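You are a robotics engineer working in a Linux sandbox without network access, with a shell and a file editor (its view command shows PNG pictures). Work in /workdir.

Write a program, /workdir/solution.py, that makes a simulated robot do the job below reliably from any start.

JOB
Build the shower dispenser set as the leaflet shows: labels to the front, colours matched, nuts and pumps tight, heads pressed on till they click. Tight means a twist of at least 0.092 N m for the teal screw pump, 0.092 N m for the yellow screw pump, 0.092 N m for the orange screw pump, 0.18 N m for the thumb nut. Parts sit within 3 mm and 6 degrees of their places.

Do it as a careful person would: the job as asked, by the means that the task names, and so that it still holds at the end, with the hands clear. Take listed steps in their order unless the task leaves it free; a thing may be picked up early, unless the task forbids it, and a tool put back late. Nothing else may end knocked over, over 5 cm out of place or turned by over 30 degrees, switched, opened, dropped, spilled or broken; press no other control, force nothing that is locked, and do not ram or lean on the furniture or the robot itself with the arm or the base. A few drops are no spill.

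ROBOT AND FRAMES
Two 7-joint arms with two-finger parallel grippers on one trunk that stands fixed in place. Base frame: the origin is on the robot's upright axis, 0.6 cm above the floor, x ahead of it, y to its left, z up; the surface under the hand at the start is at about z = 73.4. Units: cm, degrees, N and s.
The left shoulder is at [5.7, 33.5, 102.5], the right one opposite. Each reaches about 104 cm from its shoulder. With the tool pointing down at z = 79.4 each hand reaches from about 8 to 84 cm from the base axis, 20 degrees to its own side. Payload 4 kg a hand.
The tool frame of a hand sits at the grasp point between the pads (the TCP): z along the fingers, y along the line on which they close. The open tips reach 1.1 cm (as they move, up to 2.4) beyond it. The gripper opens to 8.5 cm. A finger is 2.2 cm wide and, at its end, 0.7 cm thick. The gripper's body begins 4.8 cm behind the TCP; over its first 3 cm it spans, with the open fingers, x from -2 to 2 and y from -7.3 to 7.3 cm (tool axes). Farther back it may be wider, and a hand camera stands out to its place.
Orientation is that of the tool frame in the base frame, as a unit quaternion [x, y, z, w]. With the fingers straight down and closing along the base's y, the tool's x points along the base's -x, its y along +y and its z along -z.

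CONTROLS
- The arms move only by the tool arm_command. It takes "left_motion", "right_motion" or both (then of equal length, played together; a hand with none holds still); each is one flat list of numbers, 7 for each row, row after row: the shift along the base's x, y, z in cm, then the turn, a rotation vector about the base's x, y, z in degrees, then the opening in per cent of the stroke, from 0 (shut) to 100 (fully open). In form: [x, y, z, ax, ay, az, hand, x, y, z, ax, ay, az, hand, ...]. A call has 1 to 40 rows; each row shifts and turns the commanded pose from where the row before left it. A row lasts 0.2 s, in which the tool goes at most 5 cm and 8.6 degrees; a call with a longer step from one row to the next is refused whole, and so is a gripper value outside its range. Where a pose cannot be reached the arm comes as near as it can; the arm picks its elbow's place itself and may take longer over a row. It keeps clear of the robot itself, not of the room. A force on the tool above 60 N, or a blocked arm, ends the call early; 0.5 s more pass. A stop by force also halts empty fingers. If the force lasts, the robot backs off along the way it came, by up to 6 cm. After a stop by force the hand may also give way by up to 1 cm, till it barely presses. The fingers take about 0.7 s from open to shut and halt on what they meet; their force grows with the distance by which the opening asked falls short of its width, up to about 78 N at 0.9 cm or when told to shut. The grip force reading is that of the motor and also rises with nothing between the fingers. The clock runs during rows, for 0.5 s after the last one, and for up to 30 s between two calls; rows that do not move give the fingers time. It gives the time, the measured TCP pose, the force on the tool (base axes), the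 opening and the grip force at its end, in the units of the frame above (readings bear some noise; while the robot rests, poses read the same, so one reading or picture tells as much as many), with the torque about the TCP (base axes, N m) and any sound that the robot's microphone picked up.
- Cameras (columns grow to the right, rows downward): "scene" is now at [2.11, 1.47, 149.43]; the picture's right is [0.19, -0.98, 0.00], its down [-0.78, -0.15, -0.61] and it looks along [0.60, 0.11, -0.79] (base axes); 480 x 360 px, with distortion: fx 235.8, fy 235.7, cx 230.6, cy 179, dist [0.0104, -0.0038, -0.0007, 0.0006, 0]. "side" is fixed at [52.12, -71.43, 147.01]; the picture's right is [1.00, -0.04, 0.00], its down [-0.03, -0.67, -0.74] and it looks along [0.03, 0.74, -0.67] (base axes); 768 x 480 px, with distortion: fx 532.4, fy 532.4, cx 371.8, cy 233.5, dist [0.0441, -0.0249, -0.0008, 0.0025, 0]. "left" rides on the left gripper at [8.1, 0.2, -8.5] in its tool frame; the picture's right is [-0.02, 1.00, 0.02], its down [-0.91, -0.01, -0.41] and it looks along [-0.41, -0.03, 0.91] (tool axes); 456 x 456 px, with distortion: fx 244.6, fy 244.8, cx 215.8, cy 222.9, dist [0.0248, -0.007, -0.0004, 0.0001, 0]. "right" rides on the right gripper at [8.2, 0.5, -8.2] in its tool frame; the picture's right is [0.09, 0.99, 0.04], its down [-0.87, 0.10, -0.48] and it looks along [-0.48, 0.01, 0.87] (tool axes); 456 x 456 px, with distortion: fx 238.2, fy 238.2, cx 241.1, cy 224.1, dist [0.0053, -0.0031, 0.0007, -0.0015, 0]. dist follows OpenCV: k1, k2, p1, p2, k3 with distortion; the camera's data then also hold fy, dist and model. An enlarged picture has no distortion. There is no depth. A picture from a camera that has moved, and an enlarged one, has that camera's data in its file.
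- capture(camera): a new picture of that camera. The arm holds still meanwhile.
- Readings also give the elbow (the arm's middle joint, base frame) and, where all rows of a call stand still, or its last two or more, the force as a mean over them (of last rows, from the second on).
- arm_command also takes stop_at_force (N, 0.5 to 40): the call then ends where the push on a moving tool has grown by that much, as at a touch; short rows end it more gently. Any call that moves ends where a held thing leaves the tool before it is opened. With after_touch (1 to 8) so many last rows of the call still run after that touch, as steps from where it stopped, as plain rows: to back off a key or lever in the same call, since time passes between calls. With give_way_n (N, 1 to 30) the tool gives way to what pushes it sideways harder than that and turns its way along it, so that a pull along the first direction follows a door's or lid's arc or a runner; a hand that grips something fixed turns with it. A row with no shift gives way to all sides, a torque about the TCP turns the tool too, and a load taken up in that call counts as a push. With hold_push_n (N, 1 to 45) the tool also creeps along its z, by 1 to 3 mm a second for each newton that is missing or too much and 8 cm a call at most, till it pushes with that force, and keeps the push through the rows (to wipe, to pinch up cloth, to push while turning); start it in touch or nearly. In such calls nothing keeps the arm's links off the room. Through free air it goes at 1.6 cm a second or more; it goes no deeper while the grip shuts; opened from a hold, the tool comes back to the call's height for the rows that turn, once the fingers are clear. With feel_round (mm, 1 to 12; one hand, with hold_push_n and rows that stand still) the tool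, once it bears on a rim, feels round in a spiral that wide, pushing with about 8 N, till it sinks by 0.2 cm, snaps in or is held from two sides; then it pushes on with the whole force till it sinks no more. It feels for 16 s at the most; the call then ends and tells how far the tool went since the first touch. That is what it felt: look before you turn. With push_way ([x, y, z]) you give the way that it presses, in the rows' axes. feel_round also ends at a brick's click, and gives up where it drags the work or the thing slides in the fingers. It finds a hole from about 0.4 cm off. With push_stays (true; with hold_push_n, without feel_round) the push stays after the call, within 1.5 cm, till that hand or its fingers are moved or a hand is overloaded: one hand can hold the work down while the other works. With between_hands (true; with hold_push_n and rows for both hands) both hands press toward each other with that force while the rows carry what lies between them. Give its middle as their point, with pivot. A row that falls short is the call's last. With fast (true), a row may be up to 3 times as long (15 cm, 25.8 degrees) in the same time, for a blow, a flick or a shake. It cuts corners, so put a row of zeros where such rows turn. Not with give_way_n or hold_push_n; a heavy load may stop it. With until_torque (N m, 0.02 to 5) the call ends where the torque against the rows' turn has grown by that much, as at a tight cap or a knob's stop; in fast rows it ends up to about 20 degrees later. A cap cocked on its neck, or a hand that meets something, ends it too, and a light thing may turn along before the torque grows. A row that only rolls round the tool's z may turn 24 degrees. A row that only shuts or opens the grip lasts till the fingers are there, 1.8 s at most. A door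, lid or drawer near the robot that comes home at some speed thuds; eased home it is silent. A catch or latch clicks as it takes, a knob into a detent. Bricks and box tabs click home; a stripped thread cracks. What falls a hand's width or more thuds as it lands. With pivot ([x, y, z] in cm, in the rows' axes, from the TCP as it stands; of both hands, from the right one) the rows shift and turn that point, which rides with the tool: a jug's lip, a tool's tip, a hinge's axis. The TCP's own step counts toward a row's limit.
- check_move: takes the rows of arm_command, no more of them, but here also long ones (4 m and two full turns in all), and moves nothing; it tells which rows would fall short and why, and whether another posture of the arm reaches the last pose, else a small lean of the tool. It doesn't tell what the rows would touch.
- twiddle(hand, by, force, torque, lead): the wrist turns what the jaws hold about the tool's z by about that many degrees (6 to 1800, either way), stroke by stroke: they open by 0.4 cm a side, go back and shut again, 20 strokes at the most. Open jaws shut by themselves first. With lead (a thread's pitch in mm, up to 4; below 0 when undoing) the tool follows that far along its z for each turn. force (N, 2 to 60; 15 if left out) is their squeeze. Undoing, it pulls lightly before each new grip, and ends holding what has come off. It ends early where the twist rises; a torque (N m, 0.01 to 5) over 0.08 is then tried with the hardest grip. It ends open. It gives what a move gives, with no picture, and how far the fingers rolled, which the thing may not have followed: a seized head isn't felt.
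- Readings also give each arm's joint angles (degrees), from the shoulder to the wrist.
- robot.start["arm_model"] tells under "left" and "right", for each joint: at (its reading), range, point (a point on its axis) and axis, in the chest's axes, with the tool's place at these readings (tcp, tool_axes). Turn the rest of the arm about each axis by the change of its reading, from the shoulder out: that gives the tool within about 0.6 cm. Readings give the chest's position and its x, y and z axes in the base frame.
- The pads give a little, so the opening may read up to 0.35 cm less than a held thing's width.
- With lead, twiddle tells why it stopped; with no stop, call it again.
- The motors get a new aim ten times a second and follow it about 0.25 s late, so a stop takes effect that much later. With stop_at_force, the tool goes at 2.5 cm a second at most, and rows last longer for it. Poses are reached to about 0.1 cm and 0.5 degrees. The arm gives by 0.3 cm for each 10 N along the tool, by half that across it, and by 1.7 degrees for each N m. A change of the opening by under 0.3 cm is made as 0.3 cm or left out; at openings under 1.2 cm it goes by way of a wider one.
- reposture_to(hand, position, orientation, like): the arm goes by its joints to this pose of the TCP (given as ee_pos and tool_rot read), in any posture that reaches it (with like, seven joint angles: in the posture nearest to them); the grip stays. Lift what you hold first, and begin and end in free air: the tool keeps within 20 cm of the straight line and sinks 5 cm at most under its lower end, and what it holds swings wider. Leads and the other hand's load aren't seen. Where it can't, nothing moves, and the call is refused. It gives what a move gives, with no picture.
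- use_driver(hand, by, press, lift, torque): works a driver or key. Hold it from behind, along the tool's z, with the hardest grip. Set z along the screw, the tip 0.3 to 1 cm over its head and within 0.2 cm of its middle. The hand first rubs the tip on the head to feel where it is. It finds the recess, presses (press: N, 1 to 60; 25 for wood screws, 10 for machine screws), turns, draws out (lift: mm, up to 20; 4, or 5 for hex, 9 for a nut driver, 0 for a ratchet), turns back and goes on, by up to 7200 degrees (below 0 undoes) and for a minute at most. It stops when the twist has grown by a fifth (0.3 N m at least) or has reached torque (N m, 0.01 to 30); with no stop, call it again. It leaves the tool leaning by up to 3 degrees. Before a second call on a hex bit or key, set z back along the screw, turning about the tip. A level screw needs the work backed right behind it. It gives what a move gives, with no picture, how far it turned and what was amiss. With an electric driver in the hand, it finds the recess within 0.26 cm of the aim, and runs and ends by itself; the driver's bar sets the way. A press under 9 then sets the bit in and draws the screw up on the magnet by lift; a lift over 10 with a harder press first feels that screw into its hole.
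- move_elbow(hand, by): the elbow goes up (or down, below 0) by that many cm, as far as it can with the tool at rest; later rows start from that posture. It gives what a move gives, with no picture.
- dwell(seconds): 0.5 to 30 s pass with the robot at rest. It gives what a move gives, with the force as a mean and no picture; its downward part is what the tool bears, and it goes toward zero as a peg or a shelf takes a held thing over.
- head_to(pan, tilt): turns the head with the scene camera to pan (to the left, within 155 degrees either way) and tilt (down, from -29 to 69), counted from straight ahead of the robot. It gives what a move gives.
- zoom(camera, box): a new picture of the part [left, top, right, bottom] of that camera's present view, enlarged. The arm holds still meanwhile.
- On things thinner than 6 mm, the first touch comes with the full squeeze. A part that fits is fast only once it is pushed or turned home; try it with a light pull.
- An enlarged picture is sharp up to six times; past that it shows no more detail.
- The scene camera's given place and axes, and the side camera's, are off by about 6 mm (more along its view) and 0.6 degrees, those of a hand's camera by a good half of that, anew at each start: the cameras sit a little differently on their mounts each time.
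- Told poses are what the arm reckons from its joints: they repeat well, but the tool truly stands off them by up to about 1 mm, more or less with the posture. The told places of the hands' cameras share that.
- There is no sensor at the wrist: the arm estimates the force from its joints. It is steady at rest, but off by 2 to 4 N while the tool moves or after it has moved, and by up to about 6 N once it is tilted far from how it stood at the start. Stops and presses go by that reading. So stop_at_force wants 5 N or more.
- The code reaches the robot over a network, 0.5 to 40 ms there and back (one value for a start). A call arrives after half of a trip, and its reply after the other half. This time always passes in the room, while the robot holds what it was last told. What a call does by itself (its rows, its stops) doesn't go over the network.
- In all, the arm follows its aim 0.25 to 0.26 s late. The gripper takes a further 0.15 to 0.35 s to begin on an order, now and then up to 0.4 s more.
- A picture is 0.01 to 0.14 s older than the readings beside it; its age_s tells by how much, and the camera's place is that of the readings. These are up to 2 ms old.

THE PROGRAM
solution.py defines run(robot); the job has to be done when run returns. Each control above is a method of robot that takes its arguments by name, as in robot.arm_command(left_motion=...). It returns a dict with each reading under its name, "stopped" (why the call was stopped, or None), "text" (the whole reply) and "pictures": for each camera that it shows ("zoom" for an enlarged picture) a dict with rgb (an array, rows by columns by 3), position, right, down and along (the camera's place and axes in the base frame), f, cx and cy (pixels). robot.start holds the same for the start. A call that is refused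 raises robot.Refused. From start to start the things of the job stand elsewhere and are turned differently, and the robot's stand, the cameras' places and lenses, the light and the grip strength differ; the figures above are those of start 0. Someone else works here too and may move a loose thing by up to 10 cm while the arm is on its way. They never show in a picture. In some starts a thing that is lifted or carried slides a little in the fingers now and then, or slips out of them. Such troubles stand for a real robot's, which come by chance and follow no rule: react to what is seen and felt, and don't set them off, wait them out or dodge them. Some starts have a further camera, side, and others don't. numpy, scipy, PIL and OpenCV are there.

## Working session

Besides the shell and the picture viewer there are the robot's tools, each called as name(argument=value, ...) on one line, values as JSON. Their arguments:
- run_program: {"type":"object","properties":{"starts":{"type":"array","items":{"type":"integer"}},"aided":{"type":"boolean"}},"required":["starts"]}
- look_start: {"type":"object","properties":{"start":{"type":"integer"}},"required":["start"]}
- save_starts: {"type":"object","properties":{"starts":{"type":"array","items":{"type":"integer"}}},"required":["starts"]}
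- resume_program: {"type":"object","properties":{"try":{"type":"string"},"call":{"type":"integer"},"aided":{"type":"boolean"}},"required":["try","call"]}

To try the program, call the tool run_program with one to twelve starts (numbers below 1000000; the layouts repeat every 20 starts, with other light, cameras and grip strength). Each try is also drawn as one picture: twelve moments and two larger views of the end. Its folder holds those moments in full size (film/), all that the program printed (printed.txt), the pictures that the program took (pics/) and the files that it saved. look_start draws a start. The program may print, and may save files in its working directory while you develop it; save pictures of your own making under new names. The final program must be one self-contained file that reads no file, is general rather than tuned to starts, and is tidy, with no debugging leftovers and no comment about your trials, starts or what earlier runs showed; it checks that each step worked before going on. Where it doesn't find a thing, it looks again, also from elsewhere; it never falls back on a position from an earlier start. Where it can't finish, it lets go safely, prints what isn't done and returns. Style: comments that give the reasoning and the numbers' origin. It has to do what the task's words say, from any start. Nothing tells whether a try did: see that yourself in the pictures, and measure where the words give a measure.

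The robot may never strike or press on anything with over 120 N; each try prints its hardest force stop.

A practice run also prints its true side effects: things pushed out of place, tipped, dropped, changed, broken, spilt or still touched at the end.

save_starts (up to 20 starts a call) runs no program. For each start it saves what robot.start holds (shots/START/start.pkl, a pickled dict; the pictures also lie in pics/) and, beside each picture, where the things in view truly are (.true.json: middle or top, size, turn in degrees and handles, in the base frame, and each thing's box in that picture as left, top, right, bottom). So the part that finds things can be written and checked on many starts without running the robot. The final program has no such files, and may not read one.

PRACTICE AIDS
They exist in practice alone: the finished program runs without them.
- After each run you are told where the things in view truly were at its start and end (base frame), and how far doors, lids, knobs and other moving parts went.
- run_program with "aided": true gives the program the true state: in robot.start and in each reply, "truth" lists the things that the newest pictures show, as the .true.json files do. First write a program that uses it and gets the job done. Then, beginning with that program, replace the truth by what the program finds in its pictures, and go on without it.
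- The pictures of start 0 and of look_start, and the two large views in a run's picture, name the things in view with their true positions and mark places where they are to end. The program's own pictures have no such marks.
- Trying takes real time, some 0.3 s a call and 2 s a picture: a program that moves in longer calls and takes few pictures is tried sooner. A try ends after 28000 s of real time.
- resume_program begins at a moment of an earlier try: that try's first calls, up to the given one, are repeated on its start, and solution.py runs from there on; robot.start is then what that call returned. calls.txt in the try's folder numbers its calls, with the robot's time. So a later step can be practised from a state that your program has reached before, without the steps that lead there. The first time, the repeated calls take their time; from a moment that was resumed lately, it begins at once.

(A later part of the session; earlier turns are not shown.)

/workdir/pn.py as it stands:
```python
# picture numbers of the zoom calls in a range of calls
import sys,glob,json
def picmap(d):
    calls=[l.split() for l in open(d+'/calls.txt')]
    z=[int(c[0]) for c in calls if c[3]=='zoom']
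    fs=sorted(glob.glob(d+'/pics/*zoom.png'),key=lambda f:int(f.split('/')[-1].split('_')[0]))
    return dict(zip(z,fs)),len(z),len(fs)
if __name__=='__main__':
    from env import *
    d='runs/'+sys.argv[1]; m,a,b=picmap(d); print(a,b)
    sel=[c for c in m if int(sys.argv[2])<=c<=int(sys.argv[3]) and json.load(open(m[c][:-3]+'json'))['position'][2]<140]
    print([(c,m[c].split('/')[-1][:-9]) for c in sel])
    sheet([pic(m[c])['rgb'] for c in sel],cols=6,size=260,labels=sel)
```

run_program(starts=[253,254,255,256,258,268,270,271], aided=false)

```text
start 253: the program ran to its end; ended at 1636 s after 1039 calls; force stops 0; side effects: none; picture: runs/060_start253/film.png
truly, at the start (base frame, cm): dispenser stand middle [49.7, 5.4, 80.8], turned -101.0 degrees; shampoo refill flask middle [70.0, 38.4, 80.4], turned -96.0 degrees; conditioner refill flask middle [37.4, 17.7, 80.4], turned -69.0 degrees; shower gel refill flask middle [55.6, 36.6, 80.4], turned 16.0 degrees; lock bar middle [47.2, 39.9, 76.2], turned -72.0 degrees; drip dish middle [67.2, 5.3, 75.3], turned -108.0 degrees; bamboo drip grid middle [33.2, 0.3, 75.3], turned 71.0 degrees; thumb nut middle [29.5, -20.8, 75.2], turned -56.0 degrees; thumb nut middle [30.4, -30.0, 75.2], turned -112.0 degrees; teal screw pump middle [62.6, -29.5, 82.4], turned -141.0 degrees; yellow screw pump middle [61.1, -16.4, 82.4], turned -163.0 degrees; orange screw pump middle [61.8, -22.9, 82.4], turned -74.0 degrees; teal pump head middle [45.5, -19.1, 75.6], turned 119.0 degrees; yellow pump head middle [35.4, -33.3, 75.6], turned -132.0 degrees; orange pump head middle [41.0, -22.9, 75.6], turned -135.0 degrees; lock bar rest middle [47.1, 39.6, 75.3], turned -76.0 degrees
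truly, at the end (base frame, cm): dispenser stand middle [49.7, 5.4, 80.8], turned -101.0 degrees; shampoo refill flask middle [53.9, 11.3, 81.4], turned -102.0 degrees; conditioner refill flask middle [52.7, 4.8, 81.4], turned -102.0 degrees; shower gel refill flask middle [51.4, -1.7, 81.4], turned -102.0 degrees; lock bar middle [52.7, 4.7, 85.5], turned 79.0 degrees; drip dish middle [46.6, 6.0, 76.4], turned -102.0 degrees; bamboo drip grid middle [46.6, 6.0, 76.8], turned 78.0 degrees; thumb nut middle [55.0, 16.4, 86.4], turned -149.0 degrees; thumb nut middle [50.3, -6.8, 86.4], turned 31.0 degrees; teal screw pump middle [53.9, 11.3, 83.0], turned -47.0 degrees; yellow screw pump middle [52.7, 4.8, 83.0], turned 80.0 degrees; orange screw pump middle [51.4, -1.7, 83.0], turned -39.0 degrees; teal pump head middle [52.8, 11.5, 89.4], turned -102.0 degrees; yellow pump head middle [51.5, 5.0, 89.5], turned -102.0 degrees; orange pump head middle [50.2, -1.5, 89.5], turned -101.0 degrees; lock bar rest middle [47.2, 39.7, 75.3], turned -75.0 degrees
The set is built.

start 254: the program ran to its end; ended at 1568 s after 969 calls; force stops 0; side effects: none; picture: runs/060_start254/film.png
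truly, at the start (base frame, cm): dispenser stand middle [46.8, 5.0, 80.2], turned -99.0 degrees; shampoo refill flask middle [69.8, 32.5, 79.9], turned 161.0 degrees; conditioner refill flask middle [60.2, 24.6, 79.9], turned 87.0 degrees; shower gel refill flask middle [59.5, 0.8, 79.9], turned -45.0 degrees; lock bar middle [48.8, 32.8, 75.7], turned -73.0 degrees; drip dish middle [36.1, 20.6, 74.8], turned -94.0 degrees; bamboo drip grid middle [28.3, -5.2, 74.8], turned 66.0 degrees; thumb nut middle [27.6, -22.1, 74.7], turned -98.0 degrees; thumb nut middle [35.3, -21.2, 74.7], turned -124.0 degrees; teal screw pump middle [55.9, -33.1, 81.8], turned 4.0 degrees; yellow screw pump middle [55.1, -20.0, 81.8], turned -100.0 degrees; orange screw pump middle [55.5, -26.6, 81.8], turned -137.0 degrees; teal pump head middle [34.6, -27.1, 75.1], turned -141.0 degrees; yellow pump head middle [43.8, -20.9, 75.1], turned -84.0 degrees; orange pump head middle [44.4, -13.9, 75.1], turned -88.0 degrees; pump rack middle [55.5, -26.6, 79.4], turned -87.0 degrees
truly, at the end (base frame, cm): dispenser stand middle [46.7, 5.0, 80.2], turned -99.0 degrees; shampoo refill flask middle [50.7, 10.9, 80.9], turned -100.0 degrees; conditioner refill flask middle [49.7, 4.4, 80.9], turned -100.0 degrees; shower gel refill flask middle [48.6, -2.0, 80.9], turned -99.0 degrees; lock bar middle [49.6, 4.4, 84.9], turned -99.0 degrees; drip dish middle [43.6, 5.4, 75.9], turned 81.0 degrees; bamboo drip grid middle [43.6, 5.5, 76.3], turned 80.0 degrees; thumb nut middle [51.5, 16.0, 85.8], turned -43.0 degrees; thumb nut middle [47.7, -7.1, 85.8], turned -99.0 degrees; teal screw pump middle [50.7, 10.9, 82.5], turned 28.0 degrees; yellow screw pump middle [49.7, 4.4, 82.5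], turned 73.0 degrees; orange screw pump middle [48.6, -2.0, 82.5], turned 98.0 degrees; teal pump head middle [49.6, 11.1, 88.8], turned -99.0 degrees; yellow pump head middle [48.5, 4.6, 88.8], turned -99.0 degrees; orange pump head middle [47.5, -1.9, 88.8], turned -99.0 degrees; lock bar rest middle [48.7, 32.7, 74.8], turned -73.0 degrees
The set is built.

start 255: the program ran to its end; ended at 1654 s after 1016 calls; force stops 0; side effects: none; picture: runs/060_start255/film.png
truly, at the start (base frame, cm): dispenser stand middle [52.5, 21.1, 78.8], turned -70.0 degrees; shampoo refill flask middle [56.4, 42.5, 78.5], turned 180.0 degrees; conditioner refill flask middle [63.6, 31.4, 78.5], turned 171.0 degrees; shower gel refill flask middle [73.9, 65.4, 78.5], turned 75.0 degrees; lock bar middle [42.4, 55.6, 74.7], turned 105.0 degrees; drip dish middle [33.1, 30.6, 73.8], turned -64.0 degrees; bamboo drip grid middle [38.2, 13.6, 73.8], turned -3.0 degrees; thumb nut middle [36.5, -8.3, 73.7], turned -58.0 degrees; thumb nut middle [45.3, -13.2, 73.7], turned -57.0 degrees; teal screw pump middle [65.6, -2.8, 80.3], turned -110.0 degrees; yellow screw pump middle [66.2, -9.0, 80.3], turned -42.0 degrees; orange screw pump middle [66.8, -15.1, 80.3], turned 116.0 degrees; teal pump head middle [40.4, -5.4, 74.0], turned 124.0 degrees; yellow pump head middle [39.9, 5.5, 74.0], turned -91.0 degrees; orange pump head middle [59.2, -12.6, 74.0], turned 84.0 degrees; lock bar rest middle [42.9, 55.2, 73.8], turned -83.0 degrees
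truly, at the end (base frame, cm): dispenser stand middle [52.5, 21.2, 78.8], turned -72.0 degrees; shampoo refill flask middle [53.2, 27.9, 79.5], turned -73.0 degrees; conditioner refill flask middle [55.2, 22.1, 79.5], turned -73.0 degrees; shower gel refill flask middle [57.1, 16.2, 79.5], turned -73.0 degrees; lock bar middle [55.1, 22.1, 83.3], turned 108.0 degrees; drip dish middle [49.7, 20.3, 74.7], turned -72.0 degrees; bamboo drip grid middle [49.7, 20.3, 75.1], turned -72.0 degrees; thumb nut middle [51.7, 32.5, 84.1], turned 136.0 degrees; thumb nut middle [58.6, 11.6, 84.1], turned 104.0 degrees; teal screw pump middle [53.2, 27.9, 81.0], turned -37.0 degrees; yellow screw pump middle [55.2, 22.1, 81.0], turned 91.0 degrees; orange screw pump middle [57.1, 16.2, 81.0], turned -82.0 degrees; teal pump head middle [52.2, 27.6, 86.9], turned -72.0 degrees; yellow pump head middle [54.1, 21.7, 86.9], turned -71.0 degrees; orange pump head middle [56.1, 15.9, 86.9], turned -72.0 degrees; lock bar rest middle [42.9, 55.3, 73.8], turned -83.0 degrees
The set is built.

start 256: the program ran to its end; ended at 1688 s after 1026 calls; force stops 0; side effects: none; picture: runs/060_start256/film.png
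truly, at the start (base frame, cm): dispenser stand middle [53.6, 0.0, 80.3], turned 7.0 degrees; shampoo refill flask middle [62.3, 30.8, 80.0], turned 97.0 degrees; conditioner refill flask middle [36.4, 35.3, 80.0], turned 105.0 degrees; shower gel refill flask middle [49.8, 43.0, 80.0], turned 32.0 degrees; lock bar middle [51.0, 28.3, 76.2], turned -116.0 degrees; drip dish middle [39.5, 20.0, 75.3], turned -87.0 degrees; bamboo drip grid middle [36.4, -21.0, 75.3], turned 87.0 degrees; thumb nut middle [42.8, -25.4, 75.2], turned -100.0 degrees; thumb nut middle [49.9, -32.9, 75.2], turned -147.0 degrees; teal screw pump middle [61.0, -21.7, 81.8], turned 52.0 degrees; yellow screw pump middle [63.9, -16.3, 81.8], turned 134.0 degrees; orange screw pump middle [66.9, -11.0, 81.8], turned -84.0 degrees; teal pump head middle [42.2, -15.5, 75.6], turned 25.0 degrees; yellow pump head middle [52.3, -15.9, 75.6], turned -84.0 degrees; orange pump head middle [55.2, -28.6, 75.6], turned -22.0 degrees; pump rack middle [63.9, -16.3, 79.5], turned -119.0 degrees
truly, at the end (base frame, cm): dispenser stand middle [53.7, -0.1, 80.3], turned 2.0 degrees; shampoo refill flask middle [47.5, 2.5, 80.9], turned 1.0 degrees; conditioner refill flask middle [53.7, 2.6, 80.9], turned 1.0 degrees; shower gel refill flask middle [59.8, 2.9, 80.9], turned 2.0 degrees; lock bar middle [53.7, 2.6, 84.7], turned 1.0 degrees; drip dish middle [53.8, -3.1, 76.3], turned 1.0 degrees; bamboo drip grid middle [53.7, -3.1, 76.7], turned -179.0 degrees; thumb nut middle [64.5, 3.0, 85.5], turned 24.0 degrees; thumb nut middle [42.8, 2.3, 85.5], turned 17.0 degrees; teal screw pump middle [47.5, 2.5, 82.4], turned -72.0 degrees; yellow screw pump middle [53.7, 2.6, 82.4], turned 9.0 degrees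; orange screw pump middle [59.8, 2.9, 82.4], turned 1.0 degrees; teal pump head middle [47.5, 1.4, 88.3], turned 1.0 degrees; yellow pump head middle [53.7, 1.5, 88.3], turned 2.0 degrees; orange pump head middle [59.8, 1.8, 88.3], turned 1.0 degrees; lock bar rest middle [50.7, 28.4, 75.3], turned -123.0 degrees
yellow head: it is no longer where it was
The set is built.

start 258: the program ran to its end; ended at 1975 s after 1355 calls; force stops 0; side effects: none; picture: runs/060_start258/film.png
truly, at the start (base frame, cm): dispenser stand middle [60.8, 22.6, 79.9], turned -7.0 degrees; shampoo refill flask middle [59.4, 35.2, 79.6], turned 50.0 degrees; conditioner refill flask middle [72.4, 36.7, 79.6], turned -10.0 degrees; shower gel refill flask middle [38.0, 28.6, 79.6], turned 89.0 degrees; lock bar middle [47.1, 46.0, 75.6], turned 79.0 degrees; drip dish middle [42.2, 13.7, 74.6], turned 90.0 degrees; bamboo drip grid middle [66.5, 8.2, 74.6], turned -155.0 degrees; thumb nut middle [47.2, -2.9, 74.5], turned 56.0 degrees; thumb nut middle [41.3, -11.9, 74.5], turned -112.0 degrees; teal screw pump middle [69.9, -8.1, 81.5], turned -46.0 degrees; yellow screw pump middle [70.7, -21.1, 81.5], turned -87.0 degrees; orange screw pump middle [70.3, -14.6, 81.5], turned 17.0 degrees; teal pump head middle [48.5, -20.9, 74.9], turned -78.0 degrees; yellow pump head middle [60.8, -16.2, 74.9], turned 110.0 degrees; orange pump head middle [56.8, -3.4, 74.9], turned 157.0 degrees; pump rack middle [70.3, -14.6, 79.1], turned -87.0 degrees
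truly, at the end (base frame, cm): dispenser stand middle [60.2, 22.9, 79.9], turned -8.0 degrees; shampoo refill flask middle [54.1, 26.7, 80.6], turned -9.0 degrees; conditioner refill flask middle [60.6, 25.8, 80.6], turned -9.0 degrees; shower gel refill flask middle [67.0, 24.9, 80.6], turned -9.0 degrees; lock bar middle [60.5, 25.8, 84.6], turned -8.0 degrees; drip dish middle [59.7, 19.8, 75.6], turned 172.0 degrees; bamboo drip grid middle [59.7, 19.8, 76.0], turned 172.0 degrees; thumb nut middle [49.1, 27.4, 85.5], turned 57.0 degrees; thumb nut middle [72.0, 24.2, 85.5], turned -115.0 degrees; teal screw pump middle [54.1, 26.7, 82.2], turned 142.0 degrees; yellow screw pump middle [60.6, 25.8, 82.2], turned 73.0 degrees; orange screw pump middle [67.0, 24.9, 82.2], turned 146.0 degrees; teal pump head middle [54.0, 25.5, 88.4], turned -8.0 degrees; yellow pump head middle [60.4, 24.6, 88.4], turned -8.0 degrees; orange pump head middle [66.9, 23.7, 88.4], turned -8.0 degrees; lock bar rest middle [47.0, 45.8, 74.6], turned -107.0 degrees
The set is built.

start 268: the program ran to its end; ended at 1339 s after 691 calls; force stops 0; side effects: none; picture: runs/060_start268/film.png
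truly, at the start (base frame, cm): dispenser stand middle [50.5, 12.8, 80.7], turned 16.0 degrees; shampoo refill flask middle [50.4, 32.1, 80.3], turned -121.0 degrees; conditioner refill flask middle [62.7, 41.1, 80.3], turned 14.0 degrees; shower gel refill flask middle [62.5, 26.8, 80.3], turned -34.0 degrees; lock bar middle [38.5, 37.2, 76.6], turned 78.0 degrees; drip dish middle [31.2, 2.3, 75.7], turned -99.0 degrees; bamboo drip grid middle [29.0, 21.4, 75.7], turned -93.0 degrees; thumb nut middle [40.5, -13.5, 75.6], turned -49.0 degrees; thumb nut middle [41.2, -1.3, 75.6], turned -61.0 degrees; teal screw pump middle [63.0, -20.4, 82.2], turned -123.0 degrees; yellow screw pump middle [59.6, -15.3, 82.2], turned -142.0 degrees; orange screw pump middle [56.3, -10.2, 82.2], turned 72.0 degrees; teal pump head middle [44.6, -22.2, 75.9], turned -74.0 degrees; yellow pump head middle [42.2, -7.6, 75.9], turned -62.0 degrees; orange pump head middle [33.4, -13.9, 75.9], turned -76.0 degrees; pump rack middle [59.6, -15.3, 79.9], turned -57.0 degrees
truly, at the end (base frame, cm): dispenser stand middle [50.6, 13.3, 80.7], turned 15.0 degrees; shampoo refill flask middle [50.4, 32.1, 80.3], turned -121.0 degrees; conditioner refill flask middle [62.7, 41.1, 80.3], turned 14.0 degrees; shower gel refill flask middle [62.5, 26.8, 80.3], turned -34.0 degrees; lock bar middle [38.5, 37.2, 76.6], turned 78.0 degrees; drip dish middle [55.1, 11.4, 76.9], turned 15.0 degrees; bamboo drip grid middle [51.2, 10.5, 77.5], turned -165.0 degrees; thumb nut middle [40.5, -13.5, 75.6], turned -49.0 degrees; thumb nut middle [41.2, -1.3, 75.6], turned -61.0 degrees; teal screw pump middle [63.4, -19.5, 82.2], turned -136.0 degrees; yellow screw pump middle [61.3, -13.8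, 82.2], turned -156.0 degrees; orange screw pump middle [59.1, -8.1, 82.2], turned 59.0 degrees; teal pump head middle [44.6, -22.2, 75.9], turned -74.0 degrees; yellow pump head middle [42.2, -7.6, 75.9], turned -62.0 degrees; orange pump head middle [33.4, -13.9, 75.9], turned -76.0 degrees; lock bar rest middle [38.1, 37.6, 75.7], turned -88.0 degrees
bamboo grid: it does not sit right
bamboo grid: it does not sit right
bamboo grid: it does not sit right
bamboo grid: it does not sit right
bamboo grid: it does not sit right
bamboo grid: it does not sit right
bamboo grid: it does not sit right
bamboo grid: it does not sit right
bamboo grid: it does not sit right
bamboo grid: it does not sit right
bamboo grid: it does not sit right
bamboo grid: it does not sit right
Giving up: the bamboo grid could not be fitted
Not fitted: bamboo grid, teal flask, yellow flask, orange flask, lock bar, first thumb nut, second thumb nut, teal pump, yellow pump, orange pump, teal head, yellow head, orange head

start 270: the program ran to its end; ended at 1576 s after 997 calls; force stops 0; side effects: none; picture: runs/060_start270/film.png
truly, at the start (base frame, cm): dispenser stand middle [45.1, -1.3, 78.9], turned -15.0 degrees; shampoo refill flask middle [76.1, 20.9, 78.6], turned 175.0 degrees; conditioner refill flask middle [58.4, 12.4, 78.6], turned -48.0 degrees; shower gel refill flask middle [50.5, 48.5, 78.6], turned -16.0 degrees; lock bar middle [46.0, 25.1, 75.0], turned 123.0 degrees; drip dish middle [32.2, -17.4, 74.0], turned -97.0 degrees; bamboo drip grid middle [35.6, 21.3, 74.0], turned -98.0 degrees; thumb nut middle [51.5, -13.5, 73.9], turned -16.0 degrees; thumb nut middle [37.2, -23.7, 73.9], turned -90.0 degrees; teal screw pump middle [58.1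, -26.7, 80.4], turned -34.0 degrees; yellow screw pump middle [56.7, -38.7, 80.4], turned -42.0 degrees; orange screw pump middle [57.4, -32.7, 80.4], turned 140.0 degrees; teal pump head middle [43.3, -25.8, 74.2], turned 138.0 degrees; yellow pump head middle [48.8, -36.4, 74.2], turned 131.0 degrees; orange pump head middle [50.5, -21.7, 74.2], turned -18.0 degrees; lock bar rest middle [45.8, 24.6, 74.0], turned -66.0 degrees
truly, at the end (base frame, cm): dispenser stand middle [45.1, -1.3, 78.9], turned -16.0 degrees; shampoo refill flask middle [40.0, 3.0, 79.5], turned -16.0 degrees; conditioner refill flask middle [45.8, 1.4, 79.5], turned -16.0 degrees; shower gel refill flask middle [51.6, -0.3, 79.5], turned -16.0 degrees; lock bar middle [45.7, 1.4, 83.2], turned 164.0 degrees; drip dish middle [44.2, -4.0, 74.9], turned -16.0 degrees; bamboo drip grid middle [44.2, -4.0, 75.3], turned -16.0 degrees; thumb nut middle [56.1, -1.5, 84.0], turned -130.0 degrees; thumb nut middle [35.4, 4.3, 84.0], turned 154.0 degrees; teal screw pump middle [40.0, 3.0, 81.0], turned -33.0 degrees; yellow screw pump middle [45.8, 1.4, 81.0], turned -11.0 degrees; orange screw pump middle [51.6, -0.3, 81.0], turned 51.0 degrees; teal pump head middle [39.7, 1.9, 86.8], turned -15.0 degrees; yellow pump head middle [45.5, 0.3, 86.8], turned -15.0 degrees; orange pump head middle [51.3, -1.3, 86.9], turned -16.0 degrees; pump rack middle [57.4, -32.7, 78.1], turned -97.0 degrees
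The set is built.

start 271: the program ran to its end; ended at 2132 s after 1362 calls; force stops 0; side effects: none; picture: runs/060_start271/film.png
truly, at the start (base frame, cm): dispenser stand middle [51.2, 12.6, 79.7], turned -93.0 degrees; shampoo refill flask middle [67.2, 40.9, 79.4], turned -30.0 degrees; conditioner refill flask middle [63.9, 17.7, 79.4], turned 118.0 degrees; shower gel refill flask middle [65.4, 29.7, 79.4], turned 81.0 degrees; lock bar middle [36.8, 30.3, 75.6], turned -94.0 degrees; drip dish middle [45.7, 43.0, 74.6], turned 92.0 degrees; bamboo drip grid middle [34.9, 14.2, 74.6], turned -9.0 degrees; thumb nut middle [33.3, -7.5, 74.5], turned -84.0 degrees; thumb nut middle [45.6, -25.3, 74.5], turned -116.0 degrees; teal screw pump middle [63.4, -7.4, 81.2], turned -21.0 degrees; yellow screw pump middle [63.9, -19.8, 81.2], turned -17.0 degrees; orange screw pump middle [63.7, -13.6, 81.2], turned 48.0 degrees; teal pump head middle [50.1, -14.3, 74.9], turned 66.0 degrees; yellow pump head middle [52.0, -5.2, 74.9], turned -105.0 degrees; orange pump head middle [41.3, -15.5, 74.9], turned -125.0 degrees; lock bar rest middle [37.0, 30.2, 74.6], turned 97.0 degrees
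truly, at the end (base frame, cm): dispenser stand middle [51.2, 12.7, 79.7], turned -94.0 degrees; shampoo refill flask middle [54.4, 18.7, 80.3], turned -95.0 degrees; conditioner refill flask middle [54.0, 12.5, 80.3], turned -94.0 degrees; shower gel refill flask middle [53.6, 6.3, 80.3], turned -94.0 degrees; lock bar middle [54.0, 12.5, 84.2], turned 86.0 degrees; drip dish middle [48.3, 12.9, 75.6], turned -94.0 degrees; bamboo drip grid middle [48.3, 12.9, 76.0], turned -94.0 degrees; thumb nut middle [54.7, 23.5, 85.0], turned -67.0 degrees; thumb nut middle [53.3, 1.5, 85.0], turned -124.0 degrees; teal screw pump middle [54.4, 18.7, 81.8], turned -133.0 degrees; yellow screw pump middle [54.0, 12.5, 81.8], turned -133.0 degrees; orange screw pump middle [53.6, 6.3, 81.8], turned 56.0 degrees; teal pump head middle [53.3, 18.8, 87.8], turned -94.0 degrees; yellow pump head middle [52.9, 12.6, 87.8], turned -93.0 degrees; orange pump head middle [52.5, 6.4, 87.8], turned -93.0 degrees; lock bar rest middle [37.0, 30.2, 74.6], turned 97.0 degrees
first thumb nut: it is no longer where it was
yellow head: it has not clicked
The set is built.
```

```bash
cd /workdir; cmp solution.py final_059.py && echo same; sed -n 1,175p runs/060_start268/calls.txt | awk '{printf "%s:%s:%s ", $1,$2,substr($4,1,4)} END{print ""}' | cut -c1-3500; sed -n 70,72p runs/060_start268/calls.txt | cut -c1-300
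```

```text
same
1:1.2:arm_ 2:1.3:zoom 3:1.3:zoom 4:2.3:arm_ 5:2.3:zoom 6:2.4:zoom 7:7.9:arm_ 8:13.2:arm_ 9:14.3:head 10:14.3:zoom 11:14.4:zoom 12:14.4:zoom 13:14.5:zoom 14:14.5:zoom 15:14.5:zoom 16:31.0:arm_ 17:31.0:zoom 18:34.6:arm_ 19:34.6:zoom 20:40.4:arm_ 21:40.4:zoom 22:41.9:arm_ 23:42.0:zoom 24:45.9:arm_ 25:46.0:zoom 26:48.9:arm_ 27:48.9:zoom 28:51.9:arm_ 29:56.5:arm_ 30:56.6:zoom 31:60.5:arm_ 32:60.6:zoom 33:64.1:arm_ 34:64.2:zoom 35:66.1:arm_ 36:66.1:zoom 37:70.1:arm_ 38:70.1:zoom 39:73.1:arm_ 40:73.1:zoom 41:107.6:arm_ 42:111.2:arm_ 43:111.2:zoom 44:113.1:arm_ 45:113.2:zoom 46:115.0:arm_ 47:115.8:arm_ 48:116.5:arm_ 49:117.2:arm_ 50:118.4:arm_ 51:119.1:arm_ 52:120.6:arm_ 53:121.4:arm_ 54:123.0:arm_ 55:128.5:arm_ 56:128.5:zoom 57:128.9:zoom 58:129.0:zoom 59:130.7:arm_ 60:131.6:arm_ 61:132.3:arm_ 62:134.3:arm_ 63:134.3:zoom 64:135.9:arm_ 65:138.2:arm_ 66:139.5:arm_ 67:141.3:arm_ 68:142.8:arm_ 69:142.9:zoom 70:142.9:zoom 71:145.4:arm_ 72:145.5:zoom 73:145.5:zoom 74:149.3:arm_ 75:153.8:arm_ 76:153.9:zoom 77:155.8:arm_ 78:155.8:zoom 79:157.2:arm_ 80:157.9:arm_ 81:159.1:arm_ 82:160.4:arm_ 83:161.6:arm_ 84:163.2:arm_ 85:170.5:arm_ 86:170.6:zoom 87:171.0:zoom 88:171.1:zoom 89:173.0:arm_ 90:173.7:arm_ 91:174.4:arm_ 92:175.2:arm_ 93:175.9:arm_ 94:177.8:arm_ 95:179.0:arm_ 96:180.1:arm_ 97:181.7:arm_ 98:183.0:arm_ 99:183.1:zoom 100:183.1:zoom 101:186.5:arm_ 102:186.5:zoom 103:186.6:zoom 104:192.1:arm_ 105:192.2:zoom 106:192.2:zoom 107:197.5:arm_ 108:198.6:head 109:198.6:zoom 110:198.7:zoom 111:198.7:zoom 112:198.7:zoom 113:198.8:zoom 114:198.8:zoom 115:204.2:arm_ 116:204.3:zoom 117:205.8:arm_ 118:210.5:repo 119:214.0:arm_ 120:214.1:zoom 121:217.4:arm_ 122:217.4:zoom 123:238.2:arm_ 124:238.2:zoom 125:241.8:arm_ 126:241.8:zoom 127:247.6:arm_ 128:247.6:zoom 129:283.7:arm_ 130:283.8:zoom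 131:285.5:arm_ 132:285.5:zoom 133:287.0:arm_ 134:287.7:arm_ 135:288.9:arm_ 136:289.6:arm_ 137:290.9:arm_ 138:291.9:arm_ 139:293.4:arm_ 140:295.3:arm_ 141:295.4:zoom 142:295.8:zoom 143:295.9:zoom 144:297.8:arm_ 145:298.5:arm_ 146:299.2:arm_ 147:300.0:arm_ 148:300.7:arm_ 149:302.9:arm_ 150:304.0:arm_ 151:305.1:arm_ 152:306.7:arm_ 153:308.2:arm_ 154:308.3:zoom 155:308.3:zoom 156:311.2:arm_ 157:311.3:zoom 158:311.3:zoom 159:314.5:arm_ 160:314.5:zoom 161:314.5:zoom 162:319.3:arm_ 163:320.3:head 164:320.3:zoom 165:320.4:zoom 166:320.4:zoom 167:320.4:zoom 168:320.5:zoom 169:320.5:zoom 170:325.9:arm_ 171:325.9:zoom 172:329.9:arm_ 173:329.9:zoom 174:332.9:arm_ 175:332.9:zoom 
70 142.9 s zoom
71 145.4 s arm_command
72 145.5 s zoom
```

View /workdir/runs/060_start268/film.png

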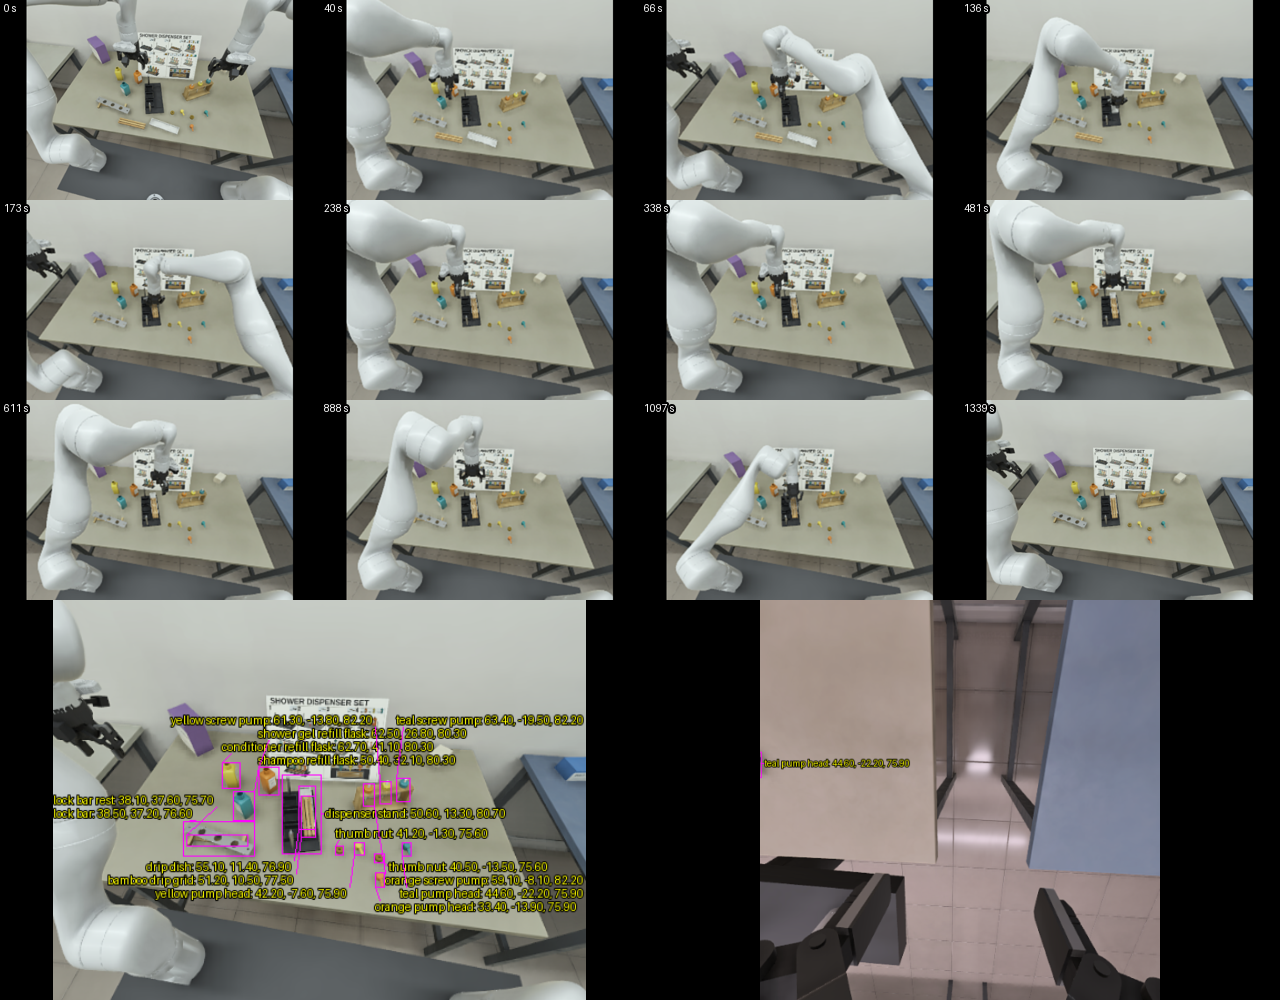

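```bash
cd /workdir && python pn.py 060_start268 43 103 | cut -c1-400
```

```text
296 296
[(43, '053'), (45, '055'), (56, '069'), (57, '070'), (58, '071'), (63, '076'), (69, '083'), (70, '084'), (72, '087'), (73, '088'), (76, '092'), (78, '094'), (86, '103'), (87, '104'), (88, '105'), (99, '118'), (100, '119'), (102, '121'), (103, '122')]
```

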